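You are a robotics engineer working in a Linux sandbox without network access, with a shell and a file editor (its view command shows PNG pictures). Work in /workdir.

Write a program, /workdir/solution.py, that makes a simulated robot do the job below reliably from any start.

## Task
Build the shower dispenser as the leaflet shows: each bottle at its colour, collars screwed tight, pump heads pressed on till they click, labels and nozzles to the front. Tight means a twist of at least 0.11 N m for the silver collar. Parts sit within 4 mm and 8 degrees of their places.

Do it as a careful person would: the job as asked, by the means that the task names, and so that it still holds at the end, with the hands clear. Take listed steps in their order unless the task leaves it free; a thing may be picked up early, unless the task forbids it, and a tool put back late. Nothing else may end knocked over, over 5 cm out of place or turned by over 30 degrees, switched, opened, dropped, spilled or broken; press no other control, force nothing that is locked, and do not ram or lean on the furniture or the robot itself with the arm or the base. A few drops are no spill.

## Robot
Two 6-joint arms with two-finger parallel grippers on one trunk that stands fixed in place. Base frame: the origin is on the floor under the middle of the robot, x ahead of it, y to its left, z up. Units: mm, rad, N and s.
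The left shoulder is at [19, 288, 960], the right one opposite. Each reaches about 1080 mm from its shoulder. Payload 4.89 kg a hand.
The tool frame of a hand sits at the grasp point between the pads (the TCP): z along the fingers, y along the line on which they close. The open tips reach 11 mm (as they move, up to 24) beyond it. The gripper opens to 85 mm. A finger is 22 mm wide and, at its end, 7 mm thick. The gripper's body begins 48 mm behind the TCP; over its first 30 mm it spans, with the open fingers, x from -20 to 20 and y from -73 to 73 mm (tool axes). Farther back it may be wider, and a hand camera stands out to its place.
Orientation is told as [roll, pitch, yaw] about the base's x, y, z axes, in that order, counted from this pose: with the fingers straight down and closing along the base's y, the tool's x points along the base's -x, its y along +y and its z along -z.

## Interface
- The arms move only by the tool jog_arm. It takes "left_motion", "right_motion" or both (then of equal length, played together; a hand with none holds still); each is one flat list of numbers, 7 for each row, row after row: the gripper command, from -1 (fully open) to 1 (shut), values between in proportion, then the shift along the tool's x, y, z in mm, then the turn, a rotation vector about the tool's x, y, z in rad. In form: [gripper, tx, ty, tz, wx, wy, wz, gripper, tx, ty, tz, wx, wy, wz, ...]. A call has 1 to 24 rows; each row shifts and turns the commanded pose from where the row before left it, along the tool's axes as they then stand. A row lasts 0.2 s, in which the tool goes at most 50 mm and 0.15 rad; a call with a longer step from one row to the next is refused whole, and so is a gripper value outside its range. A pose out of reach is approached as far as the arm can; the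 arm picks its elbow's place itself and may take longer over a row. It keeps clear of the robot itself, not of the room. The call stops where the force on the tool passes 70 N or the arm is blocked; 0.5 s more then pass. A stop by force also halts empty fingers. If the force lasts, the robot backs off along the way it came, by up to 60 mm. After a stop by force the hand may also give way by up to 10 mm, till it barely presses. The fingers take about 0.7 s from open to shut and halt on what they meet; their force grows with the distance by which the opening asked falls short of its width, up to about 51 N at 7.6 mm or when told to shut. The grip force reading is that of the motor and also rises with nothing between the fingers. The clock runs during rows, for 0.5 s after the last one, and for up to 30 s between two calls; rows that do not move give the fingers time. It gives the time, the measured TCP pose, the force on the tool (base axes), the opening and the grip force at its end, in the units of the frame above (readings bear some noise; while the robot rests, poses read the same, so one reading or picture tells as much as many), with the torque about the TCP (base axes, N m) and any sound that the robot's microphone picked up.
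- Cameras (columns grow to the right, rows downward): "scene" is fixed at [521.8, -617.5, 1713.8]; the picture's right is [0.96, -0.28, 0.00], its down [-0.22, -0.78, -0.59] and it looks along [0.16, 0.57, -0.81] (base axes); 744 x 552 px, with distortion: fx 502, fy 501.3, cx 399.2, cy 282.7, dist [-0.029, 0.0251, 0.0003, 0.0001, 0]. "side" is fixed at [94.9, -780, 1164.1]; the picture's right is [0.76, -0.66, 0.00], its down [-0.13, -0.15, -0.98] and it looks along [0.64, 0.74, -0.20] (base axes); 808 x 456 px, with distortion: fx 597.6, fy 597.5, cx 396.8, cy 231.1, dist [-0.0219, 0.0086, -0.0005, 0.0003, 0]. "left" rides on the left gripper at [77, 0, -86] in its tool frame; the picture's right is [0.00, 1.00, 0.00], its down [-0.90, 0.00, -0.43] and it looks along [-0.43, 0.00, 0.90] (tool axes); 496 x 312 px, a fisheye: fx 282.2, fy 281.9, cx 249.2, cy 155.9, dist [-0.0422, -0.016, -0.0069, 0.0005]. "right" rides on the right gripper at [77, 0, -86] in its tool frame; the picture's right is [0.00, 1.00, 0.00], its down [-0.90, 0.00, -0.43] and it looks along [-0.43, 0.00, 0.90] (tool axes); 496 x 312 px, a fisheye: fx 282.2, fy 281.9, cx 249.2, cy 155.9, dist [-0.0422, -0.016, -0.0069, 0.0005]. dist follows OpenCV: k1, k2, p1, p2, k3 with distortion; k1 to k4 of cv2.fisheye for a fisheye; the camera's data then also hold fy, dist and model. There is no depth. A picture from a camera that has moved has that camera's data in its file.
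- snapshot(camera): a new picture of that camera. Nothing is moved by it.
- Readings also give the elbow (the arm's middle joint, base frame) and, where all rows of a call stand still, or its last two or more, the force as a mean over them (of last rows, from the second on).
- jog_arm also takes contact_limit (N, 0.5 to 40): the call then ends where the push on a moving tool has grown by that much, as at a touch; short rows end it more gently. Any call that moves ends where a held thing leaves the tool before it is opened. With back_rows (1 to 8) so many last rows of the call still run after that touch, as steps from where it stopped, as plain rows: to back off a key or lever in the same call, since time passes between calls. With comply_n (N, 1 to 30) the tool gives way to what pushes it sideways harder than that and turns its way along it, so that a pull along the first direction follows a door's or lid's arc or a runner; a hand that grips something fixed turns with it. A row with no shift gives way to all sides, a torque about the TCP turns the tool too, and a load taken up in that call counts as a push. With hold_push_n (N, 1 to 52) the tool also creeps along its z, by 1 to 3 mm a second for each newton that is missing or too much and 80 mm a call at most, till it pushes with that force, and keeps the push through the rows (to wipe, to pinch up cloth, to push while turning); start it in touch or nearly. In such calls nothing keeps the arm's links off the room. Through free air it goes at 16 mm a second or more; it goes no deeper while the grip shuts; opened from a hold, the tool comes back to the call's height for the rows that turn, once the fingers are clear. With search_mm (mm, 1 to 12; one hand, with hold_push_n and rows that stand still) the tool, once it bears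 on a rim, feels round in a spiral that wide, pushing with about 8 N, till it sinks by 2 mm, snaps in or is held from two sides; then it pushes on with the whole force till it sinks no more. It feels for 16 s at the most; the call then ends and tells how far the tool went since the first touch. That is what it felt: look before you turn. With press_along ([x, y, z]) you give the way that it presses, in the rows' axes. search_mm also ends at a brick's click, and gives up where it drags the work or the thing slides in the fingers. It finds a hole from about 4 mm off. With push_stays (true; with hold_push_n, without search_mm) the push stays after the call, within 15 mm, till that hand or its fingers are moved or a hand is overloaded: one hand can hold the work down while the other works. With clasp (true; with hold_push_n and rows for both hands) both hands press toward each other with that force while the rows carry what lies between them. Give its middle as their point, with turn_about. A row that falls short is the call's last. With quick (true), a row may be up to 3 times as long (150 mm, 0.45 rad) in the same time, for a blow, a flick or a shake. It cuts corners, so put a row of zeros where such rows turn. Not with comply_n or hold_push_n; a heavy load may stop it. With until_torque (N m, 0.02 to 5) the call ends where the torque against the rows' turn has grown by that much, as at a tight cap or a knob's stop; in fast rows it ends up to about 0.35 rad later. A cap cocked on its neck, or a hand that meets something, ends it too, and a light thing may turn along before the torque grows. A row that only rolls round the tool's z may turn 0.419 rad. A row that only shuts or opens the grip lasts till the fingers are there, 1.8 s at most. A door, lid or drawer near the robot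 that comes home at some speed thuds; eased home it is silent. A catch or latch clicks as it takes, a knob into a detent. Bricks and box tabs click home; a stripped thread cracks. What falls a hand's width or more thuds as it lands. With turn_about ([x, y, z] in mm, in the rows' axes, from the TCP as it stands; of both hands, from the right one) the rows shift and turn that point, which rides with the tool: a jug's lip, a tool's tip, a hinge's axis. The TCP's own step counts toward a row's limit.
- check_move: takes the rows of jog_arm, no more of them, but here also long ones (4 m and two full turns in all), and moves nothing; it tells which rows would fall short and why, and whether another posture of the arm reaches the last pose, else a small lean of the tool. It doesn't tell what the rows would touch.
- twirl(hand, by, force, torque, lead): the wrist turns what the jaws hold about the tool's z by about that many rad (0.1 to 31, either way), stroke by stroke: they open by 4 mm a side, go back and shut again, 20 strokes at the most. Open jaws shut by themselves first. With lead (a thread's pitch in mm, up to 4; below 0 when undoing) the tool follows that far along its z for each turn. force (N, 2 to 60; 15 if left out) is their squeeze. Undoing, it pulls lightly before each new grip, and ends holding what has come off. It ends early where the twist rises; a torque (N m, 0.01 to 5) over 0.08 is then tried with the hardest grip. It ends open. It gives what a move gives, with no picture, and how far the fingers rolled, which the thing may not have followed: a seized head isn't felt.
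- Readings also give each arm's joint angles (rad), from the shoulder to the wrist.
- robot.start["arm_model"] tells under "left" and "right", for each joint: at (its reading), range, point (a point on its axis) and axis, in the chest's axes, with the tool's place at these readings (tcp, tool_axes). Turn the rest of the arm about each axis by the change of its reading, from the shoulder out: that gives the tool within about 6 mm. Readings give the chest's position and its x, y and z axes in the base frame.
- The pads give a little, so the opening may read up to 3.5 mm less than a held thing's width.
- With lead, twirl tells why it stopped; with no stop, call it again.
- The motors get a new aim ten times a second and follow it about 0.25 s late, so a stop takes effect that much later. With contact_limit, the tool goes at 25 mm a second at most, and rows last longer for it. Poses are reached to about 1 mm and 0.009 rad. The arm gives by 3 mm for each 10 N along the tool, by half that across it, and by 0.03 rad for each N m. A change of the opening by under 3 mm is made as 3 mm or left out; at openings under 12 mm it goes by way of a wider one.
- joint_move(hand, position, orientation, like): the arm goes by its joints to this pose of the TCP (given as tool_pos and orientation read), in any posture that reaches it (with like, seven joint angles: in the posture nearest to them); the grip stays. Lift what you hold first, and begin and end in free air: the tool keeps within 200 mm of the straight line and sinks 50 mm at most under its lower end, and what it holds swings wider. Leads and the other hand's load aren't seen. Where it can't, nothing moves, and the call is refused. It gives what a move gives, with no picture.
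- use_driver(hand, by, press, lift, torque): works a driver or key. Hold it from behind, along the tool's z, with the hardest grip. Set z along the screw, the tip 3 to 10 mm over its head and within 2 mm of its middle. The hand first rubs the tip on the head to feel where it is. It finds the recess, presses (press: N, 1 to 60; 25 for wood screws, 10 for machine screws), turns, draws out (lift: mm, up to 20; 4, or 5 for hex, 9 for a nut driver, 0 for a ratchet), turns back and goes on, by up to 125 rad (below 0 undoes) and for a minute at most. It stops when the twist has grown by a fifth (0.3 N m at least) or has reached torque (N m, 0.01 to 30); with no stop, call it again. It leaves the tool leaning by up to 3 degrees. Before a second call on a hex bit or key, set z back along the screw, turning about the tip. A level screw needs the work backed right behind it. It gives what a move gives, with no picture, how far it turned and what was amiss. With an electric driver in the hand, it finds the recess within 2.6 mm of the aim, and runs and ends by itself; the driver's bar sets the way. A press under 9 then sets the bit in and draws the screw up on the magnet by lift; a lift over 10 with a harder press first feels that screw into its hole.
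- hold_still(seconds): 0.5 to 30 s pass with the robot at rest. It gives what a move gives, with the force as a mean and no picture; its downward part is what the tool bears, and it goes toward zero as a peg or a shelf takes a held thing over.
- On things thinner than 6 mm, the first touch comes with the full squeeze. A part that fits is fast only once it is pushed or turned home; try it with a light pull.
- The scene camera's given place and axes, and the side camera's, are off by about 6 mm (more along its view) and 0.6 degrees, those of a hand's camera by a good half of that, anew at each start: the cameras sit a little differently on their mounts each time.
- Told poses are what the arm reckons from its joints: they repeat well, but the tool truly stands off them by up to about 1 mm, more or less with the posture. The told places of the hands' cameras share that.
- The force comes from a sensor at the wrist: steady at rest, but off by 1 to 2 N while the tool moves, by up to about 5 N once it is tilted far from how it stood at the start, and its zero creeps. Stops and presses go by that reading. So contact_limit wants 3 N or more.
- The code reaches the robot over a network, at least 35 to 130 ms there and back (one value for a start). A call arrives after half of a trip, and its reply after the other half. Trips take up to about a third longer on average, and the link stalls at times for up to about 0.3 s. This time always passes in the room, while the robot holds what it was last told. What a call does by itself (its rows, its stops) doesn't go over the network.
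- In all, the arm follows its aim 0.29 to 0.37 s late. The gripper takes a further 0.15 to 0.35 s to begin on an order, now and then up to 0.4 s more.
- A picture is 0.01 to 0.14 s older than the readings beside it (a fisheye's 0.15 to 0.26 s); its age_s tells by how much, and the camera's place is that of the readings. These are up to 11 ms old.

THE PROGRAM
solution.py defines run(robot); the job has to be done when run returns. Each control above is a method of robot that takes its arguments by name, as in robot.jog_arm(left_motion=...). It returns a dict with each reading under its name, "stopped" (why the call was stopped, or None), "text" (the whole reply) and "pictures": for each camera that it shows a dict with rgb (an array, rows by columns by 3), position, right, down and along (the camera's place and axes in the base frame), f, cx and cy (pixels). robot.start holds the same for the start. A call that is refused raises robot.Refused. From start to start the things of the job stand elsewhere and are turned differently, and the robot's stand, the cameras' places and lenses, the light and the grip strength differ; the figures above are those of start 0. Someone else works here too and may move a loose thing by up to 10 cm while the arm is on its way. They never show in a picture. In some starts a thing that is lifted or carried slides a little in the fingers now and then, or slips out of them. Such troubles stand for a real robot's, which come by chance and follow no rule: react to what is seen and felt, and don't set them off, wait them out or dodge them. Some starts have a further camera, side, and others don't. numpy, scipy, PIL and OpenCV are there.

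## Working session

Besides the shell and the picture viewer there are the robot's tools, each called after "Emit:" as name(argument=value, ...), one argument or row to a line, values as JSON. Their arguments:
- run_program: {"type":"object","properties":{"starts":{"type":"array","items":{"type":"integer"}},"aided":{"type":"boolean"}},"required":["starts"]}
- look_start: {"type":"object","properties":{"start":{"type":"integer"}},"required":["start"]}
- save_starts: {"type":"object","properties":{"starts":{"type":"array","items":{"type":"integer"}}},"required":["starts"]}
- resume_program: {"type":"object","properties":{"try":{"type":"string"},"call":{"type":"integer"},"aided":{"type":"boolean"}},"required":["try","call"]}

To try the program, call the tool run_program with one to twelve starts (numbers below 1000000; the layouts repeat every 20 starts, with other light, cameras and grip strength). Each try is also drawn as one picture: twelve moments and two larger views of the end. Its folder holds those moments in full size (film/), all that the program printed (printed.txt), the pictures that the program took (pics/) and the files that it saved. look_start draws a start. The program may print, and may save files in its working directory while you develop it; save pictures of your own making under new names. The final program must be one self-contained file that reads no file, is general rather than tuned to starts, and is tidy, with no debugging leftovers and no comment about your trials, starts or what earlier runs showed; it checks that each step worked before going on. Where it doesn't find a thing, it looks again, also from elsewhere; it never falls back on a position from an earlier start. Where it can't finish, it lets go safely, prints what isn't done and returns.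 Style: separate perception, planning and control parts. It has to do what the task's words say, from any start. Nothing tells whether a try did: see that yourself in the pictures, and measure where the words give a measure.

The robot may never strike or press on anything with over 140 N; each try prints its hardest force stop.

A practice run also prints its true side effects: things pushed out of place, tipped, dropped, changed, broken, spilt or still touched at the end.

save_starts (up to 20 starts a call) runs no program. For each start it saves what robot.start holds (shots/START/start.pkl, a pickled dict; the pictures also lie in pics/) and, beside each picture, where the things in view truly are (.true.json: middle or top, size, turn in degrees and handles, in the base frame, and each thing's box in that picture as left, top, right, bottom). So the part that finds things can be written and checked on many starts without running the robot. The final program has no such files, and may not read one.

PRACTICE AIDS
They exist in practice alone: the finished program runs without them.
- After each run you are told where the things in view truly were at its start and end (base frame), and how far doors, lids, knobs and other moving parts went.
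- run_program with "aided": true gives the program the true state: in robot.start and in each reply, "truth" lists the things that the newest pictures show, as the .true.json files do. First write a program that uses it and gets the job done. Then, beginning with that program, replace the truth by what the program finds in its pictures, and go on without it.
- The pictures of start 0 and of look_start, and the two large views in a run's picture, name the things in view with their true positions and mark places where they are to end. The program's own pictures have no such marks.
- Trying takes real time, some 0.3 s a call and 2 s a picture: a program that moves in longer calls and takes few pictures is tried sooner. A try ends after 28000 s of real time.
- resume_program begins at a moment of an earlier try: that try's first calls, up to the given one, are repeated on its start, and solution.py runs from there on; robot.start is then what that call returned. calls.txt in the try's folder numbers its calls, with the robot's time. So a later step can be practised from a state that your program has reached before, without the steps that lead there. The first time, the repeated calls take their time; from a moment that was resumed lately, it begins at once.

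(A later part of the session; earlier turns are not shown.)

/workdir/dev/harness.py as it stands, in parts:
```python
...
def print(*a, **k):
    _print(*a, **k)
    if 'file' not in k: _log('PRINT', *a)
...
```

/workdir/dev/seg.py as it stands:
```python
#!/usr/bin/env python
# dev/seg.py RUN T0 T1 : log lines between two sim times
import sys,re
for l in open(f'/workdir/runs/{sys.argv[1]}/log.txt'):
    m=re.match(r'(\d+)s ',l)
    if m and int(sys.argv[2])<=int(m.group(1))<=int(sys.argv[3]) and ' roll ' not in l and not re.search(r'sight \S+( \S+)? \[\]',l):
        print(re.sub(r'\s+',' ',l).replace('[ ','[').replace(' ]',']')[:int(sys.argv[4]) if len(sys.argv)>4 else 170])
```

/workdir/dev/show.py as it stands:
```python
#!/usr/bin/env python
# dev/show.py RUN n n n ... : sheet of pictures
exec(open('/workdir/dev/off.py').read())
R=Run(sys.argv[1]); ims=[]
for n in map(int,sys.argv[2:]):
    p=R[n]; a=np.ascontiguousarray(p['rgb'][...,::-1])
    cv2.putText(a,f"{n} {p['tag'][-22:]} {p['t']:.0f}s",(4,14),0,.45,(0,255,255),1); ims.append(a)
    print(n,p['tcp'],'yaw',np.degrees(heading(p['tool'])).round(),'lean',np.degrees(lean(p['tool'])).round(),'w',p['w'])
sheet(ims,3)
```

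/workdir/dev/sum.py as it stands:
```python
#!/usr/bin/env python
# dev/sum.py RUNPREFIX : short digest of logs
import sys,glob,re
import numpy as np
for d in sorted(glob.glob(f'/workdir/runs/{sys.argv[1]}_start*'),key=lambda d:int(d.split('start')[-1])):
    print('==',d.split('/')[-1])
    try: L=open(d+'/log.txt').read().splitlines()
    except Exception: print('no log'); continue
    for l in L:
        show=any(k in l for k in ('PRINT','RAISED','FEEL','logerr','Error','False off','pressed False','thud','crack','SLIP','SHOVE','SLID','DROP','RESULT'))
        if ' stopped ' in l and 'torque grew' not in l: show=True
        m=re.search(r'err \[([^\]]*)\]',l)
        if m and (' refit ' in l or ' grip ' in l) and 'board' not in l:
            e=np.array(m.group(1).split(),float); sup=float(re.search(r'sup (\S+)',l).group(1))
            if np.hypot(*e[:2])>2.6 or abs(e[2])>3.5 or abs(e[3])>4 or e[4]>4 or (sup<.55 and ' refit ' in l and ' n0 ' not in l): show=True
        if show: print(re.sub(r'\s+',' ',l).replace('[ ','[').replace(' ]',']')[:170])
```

```bash
cd /workdir; grep -n "took pump head" runs/020_start77/log.txt | head -3; T=$(grep "took pump head" runs/020_start77/log.txt | head -1 | cut -ds -f1); python dev/seg.py 020_start77 $((T-25)) $((T+230)) 150
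```

```text
202:870s took pump head w 22.9 yaw 89 lean 0 cost 1 at [ 631.2 -108.6  872.4]
243:1062s took pump head w 22.9 yaw 90 lean 0 cost 1 at [ 630.1 -188.5  872.8]
294:1227s took pump head w 45.2 yaw 12 lean 46 cost 48 at [ 599.9 -203.   870.1]
846s stopped stopped in row 12 (right hand): the torque grew by the amount asked; the commanded pose is now the measured one 
864s #100 refit pump head sup 0.62 n126 d [2.3 -2.9 0.] -1.4 err [-0.5 4. -0.9 0. 0.] 
868s #101 refit pump head sup 0.79 n124 d [-0.2 -4.4 0.] 0.1 err [-0.7 -0.4 -0.9 0.2 0.] 
870s took pump head w 22.9 yaw 89 lean 0 cost 1 at [631.2 -108.6 872.4] 
875s #102 refit caddy sup 0.94 n118 d [-0. 0.4 0.] 0.1 err [-0.6 0.2 -0.9 0.1 0.] 
875s #102 refit collar top sup 0.83 n66 d [-1. 0.1 0.] 0.0 err [-1. 0.5 -0.9 0. 0.] 
875s #102 grip pump head w 22.9 sup 1 d [0. 0. -0.] [-0. 0. 0.5] after err [3.6 -1. -0.4 -1.2 1.] 
880s lowered pump head True off [-0.1 1.1 2.6] F [-0.1 -0.2 1.3] 
887s pressed 21.0 False 1003.1 [-0.5 1.1 1.8] 
895s FEEL caught at [-0.6 0.1 10.7] [-0.7 0.4 0.2] 
909s pressed 54.0 False 1019.5 [-0.8 0.7 3.7] 
915s #103 refit caddy sup 0.83 n90 d [0.4 -0.2 0.] -0.3 err [-0.2 -0. -0.9 -0.2 0.] 
915s #103 refit pump head top sup 0.32 n83 d [-2.3 -2.6 0.] -3.9 err [-0. -5.4 2.6 3.8 45.] 
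915s #103 seated pump head NOT 
918s #104 refit caddy sup 0.90 n114 d [0.2 1.2 0.] 0.4 err [-0. 1.2 -0.9 0.1 0.] 
918s #104 refit pump head top sup 0.28 n171 d [-2.4 -2.5 0.] -3.2 err [-0.4 -4. 2.6 4.9 45.] 
918s #104 seated pump head NOT 
922s #105 refit caddy sup 0.71 n82 d [1.8 0.3 0.] -0.5 err [1.7 1.5 -0.9 -0.3 0.] 
936s #108 refit caddy sup 0.95 n313 d [0.8 -0.8 0.] -1.3 err [-0.6 0.3 -0.9 0. 0.] 
936s #108 refit caddy sup 0.31 n324 d [-0.9 -2.5 0.] -1.4 err [-59.2 8.8 -0.9 -0.1 0.] 
936s #108 refit caddy sup 0.69 n257 d [1.8 -0.5 0.] 2.4 err [-9.9 -59.1 -0.9 0.2 0.] 
936s #108 refit pump head top sup 0.29 n378 d [-5.7 2.5 0.] 0.4 err [-4.3 0.1 2.6 8.4 45.] 
936s #108 seated pump head NOT 
936s PRINT Starting anew: the pump head is not at its seat. 
940s #109 refit caddy sup 0.85 n129 d [0.3 -0. 0.] -0.3 err [-0.3 0.2 -0.9 -0.2 0.] 
940s #109 refit pump head top sup 0.25 n104 d [-1.8 1.2 0.] 5.1 err [-0.1 -1.3 10.6 12.9 45.] 
940s #109 seated pump head NOT 
943s #110 refit caddy sup 0.90 n114 d [0.2 0.9 0.] 0.4 err [-0.1 1.2 -0.9 0.1 0.] 
943s #110 refit pump head top sup 0.26 n204 d [-1.3 -2.9 0.] -3.6 err [0.4 -4.4 10.6 4.5 45.] 
943s #110 seated pump head NOT 
947s #111 refit caddy sup 0.69 n79 d [1.3 0.6 0.] -0.6 err [1.2 1.7 -0.9 -0.4 0.] 
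960s #114 refit caddy sup 0.93 n315 d [1.3 1.5 0.] -1.4 err [-0.6 0.1 -0.9 -0. 0.] 
960s #114 refit caddy sup 0.33 n332 d [-0.3 0.2 0.] -1.6 err [-59.2 9.3 -0.9 -0.3 0.] 
960s #114 refit caddy sup 0.67 n281 d [2.3 1.8 0.] 2.2 err [-10. -59.1 -0.9 0. 0.] 
960s #114 refit pump head top sup 0.25 n407 d [-2.5 0.2 0.] 5.8 err [-1.4 -2.4 10.6 13.8 45.] 
960s #114 seated pump head NOT 
1056s #133 refit pump head sup 0.67 n125 d [0.5 -3.5 0.] -0.4 err [-0.8 3.4 -0.9 0.7 0.] 
1061s #134 refit pump head sup 0.83 n122 d [-0.1 -3.6 0.] -0.5 err [-0.8 -0.2 -0.9 0.2 0.] 
1062s took pump head w 22.9 yaw 90 lean 0 cost 1 at [630.1 -188.5 872.8] 
1067s #135 refit caddy sup 0.94 n115 d [0.3 0.3 0.] -0.1 err [-0.3 0.4 -0.9 -0.1 0.] 
1067s #135 refit collar top sup 0.59 n65 d [0.6 -1. 0.] 0.0 err [0.1 0.6 -0.9 -0. 0.] 
1067s #135 grip pump head w 22.9 sup 1 d [0. 0. 0.] [0. 0. 0.] after err [3.4 0.3 -0.4 -0.2 1.] 
1070s FEEL caught at [-0.3 0.5 18.9] [-0.2 0.1 0.7] 
1074s FEEL caught at [0.5 -0.4 19.3] [-0.7 0. 0.1] 
1077s FEEL caught at [-0.3 -0. 19.4] [-1. 0.8 1.1] 
1081s FEEL caught at [0.2 0.1 19.2] [-0.7 -0.5 -0.1] 
1084s FEEL caught at [0.4 0. 19.6] [-0.5 0.3 0.9] 
1088s FEEL caught at [-0.1 -0.1 19.3] [-0.7 0.4 0.] 
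1091s FEEL caught at [0.1 0.2 19.3] [-0.5 0.3 0.5] 
1091s lowered pump head False off [-3.2 0.8 19.3] F [-0.5 0.3 0.5] 
1091s PRINT The pump head did not go home. 
```

```bash
cd /workdir && python dev/show.py 020_start77 100 101 102 103 104 107; grep -h "lowered pump head\|pressed\|FEEL" runs/020_start7[689]/log.txt runs/020_start8*/log.txt | awk '/lowered pump head/{p=1} p' | sed 's/F \[.*//; s/  */ /g' | grep -v "collar\|bottle\|plate" | cut -c1-60 | head -48 | paste - - - - | cut -c1-230
```

```text
100 [ 630.2 -105.8  920.2] yaw 91.0 lean 0.0 w 40.9
101 [ 631.3 -108.6  872.3] yaw 89.0 lean 0.0 w 40.9
102 [ 719.9   89.5 1029.9] yaw -9.0 lean 0.0 w 22.9
103 [ 705.7   92.3 1036.4] yaw -99.0 lean 0.0 w 0.0
104 [ 706.8   92.3 1037.3] yaw -53.0 lean 0.0 w 0.0
107 [ 674.2    4.5 1067.1] yaw 52.0 lean 0.0 w 85.1
654s lowered pump head True off [-0.4 0.3 -1.1] 	661s pressed 21.0 True 995.1 [0.5 0.6 0.9]	675s pressed 54.0 True 1012.0 [ 0.2 -0.2 3.8]	705s lowered pump head True off [-0.5 -0.1 -1.4] 
712s pressed 21.0 True 996.3 [ 0.4 0.1 -0.1]	726s pressed 54.0 True 1012.1 [-0.6 0.6 3.9]	739s FEEL caught at [-0. -2.7 59.2] [-1. 0.7 2.3]	776s lowered pump head True off [ 0.5 -0. 0.6] 
783s pressed 21.0 False 1003.1 [-0.3 -0.2 1.2]	790s FEEL caught at [-0.3 0.2 5.1] [-0.3 0.6 2.3]	798s pressed 54.0 True 1012.0 [0.1 0.2 2.8]	1025s lowered pump head True off [ 0.1 -0.3 -0.8] 
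1033s pressed 21.0 False 1000.1 [ 1. -1.8 -0.3]	1042s FEEL caught at [-0.6 -0.8 5.3] [ 0.8 -2. 1.2]	1051s pressed 54.0 True 1012.8 [ 1.9 -0.8 3.2]	1127s lowered pump head True off [0.7 0.3 0.5] 
1135s pressed 21.0 False 1000.8 [ 1.6 -1.1 1. ]	1144s FEEL caught at [0.3 0.4 5.5] [ 1.5 -1.6 0.5]	1154s pressed 54.0 True 1012.5 [ 1.7 -0.7 2.1]	1219s lowered pump head True off [ 0.1 -0.2 -0.3] 
1226s pressed 21.0 True 997.9 [ 0.9 -1.4 -1.3]	1242s pressed 54.0 True 1012.5 [ 2.2 -1.3 2.6]	744s lowered pump head True off [ 0.3 -0.3 0.3] 	751s pressed 21.0 False 1000.4 [ 1. -0.5 0.2]
759s FEEL caught at [0.2 0.3 5.1] [1. 0. 2.4]	768s pressed 54.0 True 1012.0 [ 1.1 -0.1 3.5]	797s lowered pump head True off [ 0. 0.5 -1.2] 	804s pressed 21.0 False 1000.4 [1.2 0.3 0.3]
813s FEEL caught at [-0.5 0.3 4.4] [0.9 0. 1.6]	820s pressed 54.0 True 1011.9 [0.8 0. 4.3]	850s lowered pump head True off [ 0.6 -0.2 0.7] 	858s pressed 21.0 False 1000.1 [0.8 0.3 0.7]
867s FEEL caught at [ 0.7 -0.4 5.2] [ 0.2 -0.4 2.8]	876s pressed 54.0 True 1012.0 [0.6 0.6 2.7]	780s lowered pump head True off [ 0.7 0.1 -1.6] 	787s pressed 21.0 True 998.4 [-0.3 -0.5 -0.3]
878s lowered pump head True off [ 0. 0.1 -0.5] 	886s pressed 21.0 False 1000.6 [ 0.3 -0.2 0.1]	903s pressed 54.0 True 1011.6 [ 0.2 -0.4 1.3]	934s lowered pump head True off [ 0.6 0.2 -1.4] 
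942s pressed 21.0 True 995.8 [-0.2 -0.2 0.3]	728s lowered pump head True off [ 0.9 0.3 -2.1] 	735s pressed 21.0 True 996.0 [-0.2 -0.7 1. ]	752s pressed 54.0 True 1012.8 [ 0.3 -1.3 1.6]
782s lowered pump head True off [ 0.5 -0. 0. ] 	790s pressed 21.0 False 1000.7 [ 0.1 -1.2 0.4]	798s FEEL caught at [-0.3 -0.2 5.1] [-0.4 -0.9 1.1]	806s pressed 54.0 True 1012.9 [-0.3 -1.2 1.2]
```

View /workdir/v/m.png

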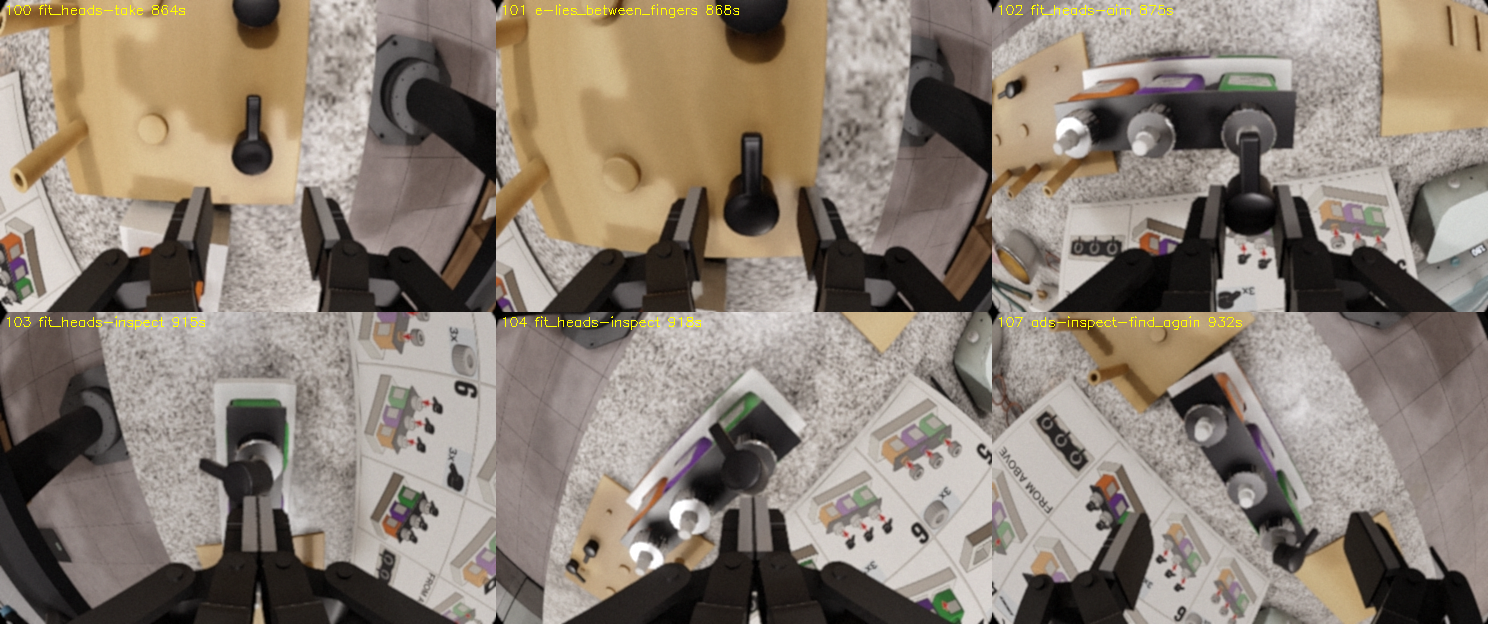

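```bash
cd /workdir; python dev/sum.py 020 | awk '/^== /{p=($2!="020_start75" && $2!="020_start77")} p' | grep -v "refit caddy sup 0.[0-6].* n[2-9][0-9][0-9] \|SHOVE to\|RAISED\|FEEL caught at \[[^]]* [4-7]\.[0-9]\]" | cut -c1-130 | head -90
```

```text
== 020_start76
212s SLID [-5.9 1.5 0.] 3.0
212s SHOVE got [725.8 -45.9 837.9] -78.0 err [-0.2 0.1 -0.1 -0.5 0.]
229s #33 refit caddy sup 0.32 n112 d [2.2 0.9 0.] 1.5 err [-49.1 10.6 -0.1 -10.5 0.]
240s #36 refit caddy sup 0.44 n166 d [1.1 1.2 0.] 1.3 err [71.1 -46.6 -0.1 -89.9 0.]
555s #64 refit collar sup 0.54 n93 d [0.3 0.3 0.] 1.9 err [-0. 0. -0.1 0. 0.]
731s #74 refit caddy sup 0.88 n86 d [1.1 -3.2 0.] 0.1 err [1.3 -2.9 -0.1 0.4 0.]
739s FEEL caught at [-0. -2.7 59.2] [-1. 0.7 2.3]
757s SLID [-50.1 34.1 0.] 0.0
757s SHOVE got [726.2 -46. 837.9] -79.0 err [0.2 -0. -0.1 0.2 0.]
804s PRINT The dispenser is built.
== 020_start78
301s SLID [-2.4 1.4 0.] -0.0
301s SHOVE got [736.3 93.5 838.4] -91.0 err [-0.7 0.5 0.4 -0.2 0.]
317s #45 refit caddy sup 0.24 n74 d [1.6 -1.4 0.] 1.5 err [-69.6 7.9 0.4 2.2 0.]
330s PRINT Starting anew: the caddy has been moved out of reach.
344s PRINT Sliding the caddy into reach.
386s SLID [1.9 -3.3 0.] 0.0
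471s #65 refit pump top sup 0.51 n74 d [0.8 0.1 0.] 0.0 err [1.2 -0.1 -0.1 0. 0.]
606s SLID [-4.3 4. 0.] -0.0
606s SHOVE got [712.2 78.8 838.4] -89.0 err [-0.8 0.8 0.4 0.2 0.]
612s #73 refit collar sup 0.16 n93 d [1.4 0.2 0.] 0.3 err [-4. 8.3 0.4 0. 0.]
612s PRINT Starting anew: the collar is not where it was.
657s PRINT Setting the collar down to take it anew.
705s #87 refit caddy sup 0.24 n102 d [-0.7 2.5 0.] 3.4 err [-45.3 23.4 0.4 2.5 0.]
798s #92 refit collar sup 0.17 n93 d [-0.1 -2.8 0.] -1.1 err [-2.5 5.4 0.4 0. 0.]
798s PRINT Starting anew: the collar is not where it was.
842s PRINT Setting the collar down to take it anew.
971s #107 refit pump head sup 0.25 n101 d [0.1 0.3 0.] -2.3 err [-7.4 5.3 0.4 -1.7 0.]
971s PRINT Starting anew: the pump head is not where it was.
1066s #118 refit pump head sup 0.39 n110 d [5.1 -2.3 0.] -13.6 err [-0.2 2.7 0.4 -11.7 0.]
1066s PRINT Starting anew: the pump head is not where it was.
1165s #129 refit pump head sup 0.25 n109 d [2.2 -0.7 0.] 8.3 err [0.6 4.6 0.4 9.5 0.]
1165s PRINT Starting anew: the pump head is not where it was.
1248s PRINT The dispenser is built.
== 020_start79
160s #24 refit caddy sup 0.70 n921 d [-1.1 -0.1 0.] -1.0 err [12.7 -59. 0.2 -0.1 0.]
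165s SLID [0.2 -0.6 0.] -1.0
165s SHOVE got [648.4 56.8 838.2] -77.0 err [-0.6 -0.2 0.2 -0.2 0.]
181s #27 refit caddy sup 0.28 n61 d [-0.5 -2.6 0.] -1.2 err [-31. -29.7 0.2 -14.7 0.]
419s SLID [-4.2 -4.5 0.] -1.0
419s SHOVE got [712.2 90.2 838.2] -71.0 err [-0.8 0.2 0.2 0.3 0.]
435s #62 refit caddy sup 0.28 n98 d [-0.6 2.6 0.] -0.6 err [-64.5 -29.7 0.2 -6.6 0.]
881s PRINT The dispenser is built.
== 020_start80
253s #36 refit orange bottle top sup 0.62 n151 d [-0.3 -0.5 0.] -4.9 err [0.4 0.8 0.6 -4.7 0.]
268s #39 refit orange bottle top sup 0.00 n0 d [0. 0. 0.] 0.0 err [1.1 0.3 0.6 -4.6 0.]
338s SLID [-4.5 0.5 0.] -1.0
338s SHOVE got [741.3 -73. 838.6] -94.0 err [-1.7 -0. 0.6 0.2 0.]
354s #50 refit caddy sup 0.34 n96 d [0.6 2. 0.] 3.6 err [-74.2 3.2 0.6 7.9 0.]
363s #53 refit caddy sup 0.64 n166 d [0.2 3.7 0.] 4.0 err [54.4 -65.5 0.6 89.9 0.]
424s #62 refit orange bottle top sup 1.00 n28 d [0.2 0.6 0.] 0.0 err [-0.3 0.1 0.6 -4.6 0.]
716s #73 refit pump head sup 0.10 n127 d [-1.4 -3.8 0.] 1.3 err [-2.9 57.2 0.6 -4.2 0.]
716s PRINT Starting anew: the pump head is not where it was.
842s SLID [-6.2 -3.6 0.] -1.0
842s SHOVE got [806.3 -52.5 838.6] -91.0 err [-1.7 0.5 0.6 -0.1 0.]
860s #90 refit caddy sup 0.29 n105 d [-0.9 -1.4 0.] 0.1 err [-66.8 -21.2 0.6 -2.9 0.]
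869s #93 refit caddy sup 0.24 n166 d [0.7 4.7 0.] -2.0 err [105.2 56.9 0.6 -5.1 0.]
957s PRINT The dispenser is built.
== 020_start81
143s #22 refit caddy sup 0.70 n906 d [0.3 -0.8 0.] -0.4 err [-5.2 -59.4 0.2 0.5 0.]
143s #22 refit caddy sup 0.73 n920 d [-0.5 -0.2 0.] -0.5 err [4.3 60.3 0.2 0.4 0.]
147s SLID [-1. -1.2 0.] 1.0
147s SHOVE got [738.5 114.4 838.2] -95.0 err [-0.5 0.4 0.2 0.4 0.]
165s #25 refit caddy sup 0.31 n71 d [-7.1 0.3 0.] -4.8 err [-72.6 -16.7 0.2 0.6 0.]
304s PRINT Sliding the caddy into reach.
345s SLID [3. 1.5 0.] -0.0
825s FEEL caught at [0.1 -0.2 58.3] [0. 0.4 1.4]
843s SLID [-61.5 26.1 0.] 0.0
843s SHOVE got [678.4 98.5 838.2] -90.0 err [-0.6 0.5 0.2 0.6 0.]
892s PRINT The dispenser is built.
== 020_start82
159s FEEL caught at [1. -0.3 24.6] [0. 0.3 -0.3]
245s SLID [-3.5 2.3 0.] 1.0
245s SHOVE got [692.9 52.6 838.6] -91.0 err [-0.1 -0.4 0.6 0. 0.]
260s #37 refit caddy sup 0.39 n62 d [1.1 -1. 0.] 0.8 err [-77.6 16.3 0.6 1.8 0.]
271s #40 refit caddy sup 0.41 n141 d [1.2 -2.6 0.] -1.4 err [46.3 -1.4 0.6 -0.9 0.]
271s #40 refit caddy sup 0.32 n118 d [0.2 3.4 0.] 1.3 err [53. -111.9 0.6 12.6 0.]
271s #40 refit caddy sup 0.24 n99 d [0.1 -0.7 0.] -3.3 err [42.6 -59. 0.6 43.8 0.]
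281s #43 refit caddy sup 0.44 n157 d [-1.1 0.2 0.] -0.3 err [-62. 1.4 0.6 0.2 0.]
433s SLID [-8. -2.3 0.] 3.0
433s SHOVE got [739.3 69.2 838.6] -100.0 err [-0.7 0.2 0.6 -0.3 0.]
448s #67 refit caddy sup 0.30 n82 d [1.9 2.2 0.] 1.3 err [-46.4 -14.3 0.6 10.3 0.]
460s PRINT Starting anew: the caddy has been moved out of reach.
468s FEEL caught at [0.4 -0.4 11.7] [-0.2 0. -0.2]
487s PRINT Sliding the caddy into reach.
533s SLID [2.7 0.3 0.] -2.0
800s #88 refit pump head sup 0.26 n126 d [0.8 1.3 0.] -1.6 err [-6.9 -2.4 0.6 0.3 0.]
800s PRINT Starting anew: the pump head is not where it was.
890s #99 refit pump head sup 0.04 n126 d [-3.6 -1.4 0.] 1.6 err [14. 58.3 0.6 -78.2 0.]
```

```bash
cd /workdir && python dev/seg.py 020_start78 610 705 170 | grep -v "refit"; echo; python dev/seg.py 020_start82 258 300 120; echo; python dev/seg.py 020_start80 238 256 130
```

```text
612s take RAISED Lost('the collar is not where it was') 
612s PRINT Starting anew: the collar is not where it was. 
623s #76 sight collar ['[746.3 -153.8 846.4] 10 t0 err [0.3 0.2 0.4 0. 0.]'] 
642s #79 sight collar ['[743.9 -154.3 847.7] 7 t7 err [-2.1 -0.3 1.7 0. 0.]'] 
657s took collar w 31.9 yaw 5 lean 0 cost 33 at [745.6 -153.8 874.3] 
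657s PRINT Setting the collar down to take it anew. 
682s #84 sight collar ['[713.6 -107.5 846.4] 11 t0 err [0.6 0.5 0.4 0. 0.]'] 
700s took collar w 31.3 yaw 91 lean 0 cost 1 at [713.2 -106.7 872.8] 

260s #37 refit caddy sup 0.39 n62 d [1.1 -1. 0.] 0.8 err [-77.6 16.3 0.6 1.8 0.] 
271s #40 refit caddy sup 0.41 n141 d [1.2 -2.6 0.] -1.4 err [46.3 -1.4 0.6 -0.9 0.] 
271s #40 refit caddy sup 0.32 n118 d [0.2 3.4 0.] 1.3 err [53. -111.9 0.6 12.6 0.] 
271s #40 refit caddy sup 0.24 n99 d [0.1 -0.7 0.] -3.3 err [42.6 -59. 0.6 43.8 0.] 
281s #43 refit caddy sup 0.80 n144 d [-0.8 1.4 0.] -0.4 err [0.6 0. 0.6 0.1 0.] 
281s #43 refit caddy sup 0.44 n157 d [-1.1 0.2 0.] -0.3 err [-62. 1.4 0.6 0.2 0.] 
281s #43 refit caddy sup 0.31 n201 d [-2.9 -0.3 0.] -1.5 err [-224.3 -118.2 0.6 -1. 0.] 
284s #44 refit caddy sup 1.00 n61 d [0. -0.2 0.] -0.1 err [0.6 -0.1 0.6 0. 0.] 
284s #44 refit green bottle top sup 1.00 n33 d [-1.1 -0.7 0.] 0.0 err [1. -0.1 0.6 -2.8 0.] 
284s #44 refit purple bottle top sup 1.00 n33 d [1.1 -2.2 0.] 0.0 err [0.8 -0.7 0.6 1.3 0.] 
284s #44 refit orange bottle top sup 0.00 n0 d [0. 0. 0.] 0.0 err [1.3 0.5 0.6 1.9 0.] 
284s #44 grip lock plate w 39.9 sup 1 d [0. 0. 0.] [0. 0. 0.] after err [0.2 -0.8 1.1 0.3 0.] 
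289s lowered lock plate True off [0.2 -0.4 1.4] F [0.2 -0.2 1.3] 
296s #45 refit caddy sup 0.95 n117 d [-0.4 -0.3 0.] 0.1 err [0.2 -0.4 0.6 0.1 0.] 
296s #45 refit lock plate top sup 0.77 n211 d [1.6 -0.3 0.1] 0.4 err [0.8 -0.7 0.7 0.4 0.] 
296s #45 seated lock plate err [0.8 -0.7 0.7 0.4 0.] 

245s lowered orange bottle True off [-0.3 -0.4 0.4] F [0.2 0.1 1.7] 
253s #36 refit caddy sup 0.95 n125 d [-0.6 0.5 0.] -0.0 err [0.4 0.4 0.6 0.2 0.] 
253s #36 refit orange bottle top sup 0.62 n151 d [-0.3 -0.5 0.] -4.9 err [0.4 0.8 0.6 -4.7 0.] 
253s #36 seated orange bottle err [0.4 0.8 0.6 -4.7 0.] 
```

```bash
cd /workdir && for k in "pump head" "collar" "pump True" "plate"; do echo -n "$k: "; grep -h "lowered.* $k" runs/0{11,17,20}_*/log.txt | grep True | sed 's/.*off \[//; s/\].*//' | awk '{print $3}' | sort -n | tr '\n' ' ' | awk '{n=NF; printf "n%d min %s p10 %s med %s p90 %s top %s %s %s %s %s\n",n,$1,$(int(n*.1)+1),$(int(n/2)),$(int(n*.9)),$(n-4),$(n-3),$(n-2),$(n-1),$n}'; done; grep -h "refit board" runs/0{17,20}_*/log.txt | sed 's/.*sup //' | awk '{print $1}' | sort -n | tr '\n' ' ' | cut -c1-300; echo; cat > /tmp/a.py <<'E'
import re,glob,numpy as np,collections,os
D=collections.defaultdict(list)
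for d in glob.glob('/workdir/runs/0[12][70]_start*'):
    if not os.path.exists(d+'/log.txt'): continue
    tags={int(os.path.basename(f)[:3]):os.path.basename(f) for f in glob.glob(d+'/[0-9]*.pkl')}
    for l in open(d+'/log.txt'):
        m=re.search(r'#(\d+) refit (.*?) sup (\S+) n(\d+) d \[(.*?)\] \S+ err \[(.*?)\]',l)
        if m and 'lies_between' in tags[int(m[1])]:
            dd=np.array(m[5].split(),float); e=np.array(m[6].split(),float)
            D[m[2].split()[-1]].append((float(m[3]),int(m[4]),np.hypot(*dd[:2]),np.hypot(*e[:2]),np.hypot(*(e-np.r_[dd,0,0])[:2])))
for k,v in D.items():
    v=np.array(v); print(k,len(v),'sup',np.percentile(v[:,0],[0,10,50]).round(2),'n',np.median(v[:,1]),'d',np.percentile(v[:,2],[50,90,100]).round(1),'err after',np.percentile(v[:,3],[50,90,100]).round(1),'before',np.percentile(v[:,4],[50,90,100]).round(1))
E
python /tmp/a.py
```

```text
pump head: n67 min -3.2 p10 -1.7 med -0.4 p90 0.5 top 0.7 0.8 2.3 2.6 5.9
collar: n72 min -2.7 p10 0.2 med 0.4 p90 0.6 top 0.7 0.8 0.9 1.7 2.2
pump True: n72 min 0.2 p10 0.4 med 0.6 p90 0.8 top 0.9 0.9 1. 1. 1.
plate: n24 min 0.6 p10 0.9 med 1.4 p90 2.2 top 2. 2.2 2.2 2.3 2.4
0.31 0.41 0.47 0.48 0.48 0.53 0.55 0.65 0.66 0.67 0.68 0.68 0.69 0.69 0.70 0.71 0.71 0.71 0.72 0.72 0.72 0.73 0.73 0.74 0.75 0.76 0.76 0.76 0.77 0.77 0.77 0.78 0.78 0.79 0.79 0.80 0.80 0.81 0.81 0.81 0.81 0.82 0.83 0.83 0.83 0.84 0.84 0.84 0.84 0.84 0.84 0.84 0.84 0.85 0.85 0.86 0.86 0.86 0.86 0.86 

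caddy 24 sup [0.45 0.59 0.8 ] n 166.0 d [0.3 0.6 1.4] err after [0.6 1.5 2.9] before [0.5 1.3 1.8]
plate 23 sup [0.72 0.79 0.88] n 217.0 d [0.4 0.5 0.6] err after [1.1 1.8 2. ] before [1.  1.5 1.8]
bottle 67 sup [0.62 0.69 0.79] n 208.0 d [0.4 0.6 1. ] err after [0.9 1.7 2.7] before [0.7 1.5 2.3]
head 74 sup [0.55 0.72 0.84] n 122.0 d [0.3 0.5 4.4] err after [0.7 1.5 2.1] before [0.7 1.4 4. ]
collar 70 sup [0.57 0.7  0.76] n 93.0 d [0.3 0.5 0.7] err after [0.9 1.6 2.2] before [0.9 1.4 2.4]
board 66 sup [0.65 0.8  0.88] n 87.0 d [0.3 0.5 1.1] err after [0.8 1.5 2.3] before [0.8 1.5 2.1]
```

```bash
cd /workdir && grep -H -B3 -A6 "lowered pump head True off \[.* \(2\.3\|5\.9\)\] F" runs/0{11,17,20}_*/log.txt | sed 's/runs\///; s/\/log.txt//; s/  */ /g' | cut -c1-150; grep -H "refit board sup 0.[345]" runs/0{17,20}_*/log.txt | sed 's/runs\///; s/\/log.txt//; s/  */ /g' | cut -c1-150
```

```text
011_start44-670s #65 refit caddy sup 0.93 n107 d [-0.4 -0.2 0. ] -0.2 err [-1.4 0.1 -0.4 0.1 0. ]
011_start44-670s #65 grip pump head w 22.9 sup 0.64 d [ 1.9 0. -0.6] [-0. 5.4 1.4] prior err [-1.7 0. -0.5 -0.8 0. ]
011_start44-670s #65 refit collar top sup 0.75 n66 d [-1.5 -0.1 0. ] 0.0 err [-1.6 1. -0.4 -0. 0. ]
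011_start44:674s lowered pump head True off [0.4 0.8 2.3] F [0.4 0.4 1. ]
011_start44-688s pressed False 982.3 [0.4 0.1 5.9]
011_start44-699s heard snap
011_start44-700s pressed True 1002.0 [1.3 0. 7.2]
011_start44-706s #66 refit caddy sup 0.59 n68 d [-1.8 -0.3 0. ] -1.7 err [-3.2 -0.2 -0.4 -1.7 0. ]
011_start44-706s #66 refit pump head sup 0.37 n94 d [ 4.1 -0.9 0. ] -2.9 err [ 4. -0.8 -33.4 81.5 6. ]
011_start44-708s #67 refit caddy sup 0.84 n96 d [2.7 2.3 0. ] 2.1 err [-0.5 2.1 -0.4 0.5 0. ]
--
011_start44-966s #112 refit collar top sup 0.42 n62 d [0.5 1.2 0. ] 0.0 err [ 23.4 -7.4 -28.4 -0. 0. ]
011_start44-973s stopped stopped in row 3 (right hand): it sank and bears again, or is held from two sides; the commanded pose is now the measured one
011_start44-973s FEEL [ 664.5 50.5 1008.6] stopped in row 3 (right hand): it sank and bears again, or is held from two sides; the commanded pose is no
011_start44:973s lowered pump head True off [ 0.5 -0.7 5.9] F [0.9 0. 1. ]
011_start44-989s pressed False 990.5 [ 4.4 2.1 14.5]
011_start44-1009s pressed False 988.8 [ 2.2 0.9 13. ]
011_start44-1010s PRINT Stopped: a pump head did not click home. Not done: the pump heads.
017_start59:282s #43 refit board sup 0.55 n149 d [3.5 8.9 0. ] 1.7 err [-2.4 47.4 0.4 0.4 0. ]
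017_start59:288s #44 refit board sup 0.31 n72 d [-0.1 -0.6 0. ] -0.0 err [-2.5 46.9 0.4 0.3 0. ]
017_start59:299s #47 refit board sup 0.48 n391 d [-2. -0.3 0. ] -1.7 err [ 0.9 -82.8 0.4 0.4 0. ]
017_start59:299s #47 refit board sup 0.47 n449 d [ 2.1 -4.3 0. ] -1.8 err [-3. 80.3 0.4 0.3 0. ]
020_start77:443s #61 refit board sup 0.41 n83 d [1. 0.1 0. ] -1.1 err [-0.9 9. -0.9 0.3 0. ]
020_start77:454s #64 refit board sup 0.53 n414 d [-2.8 -4.9 0. ] -0.3 err [ 0.6 80.8 -0.9 0.2 0. ]
020_start77:454s #64 refit board sup 0.48 n431 d [2.7 1.8 0. ] 3.2 err [ -1.8 -79.5 -0.9 0.1 0. ]
```

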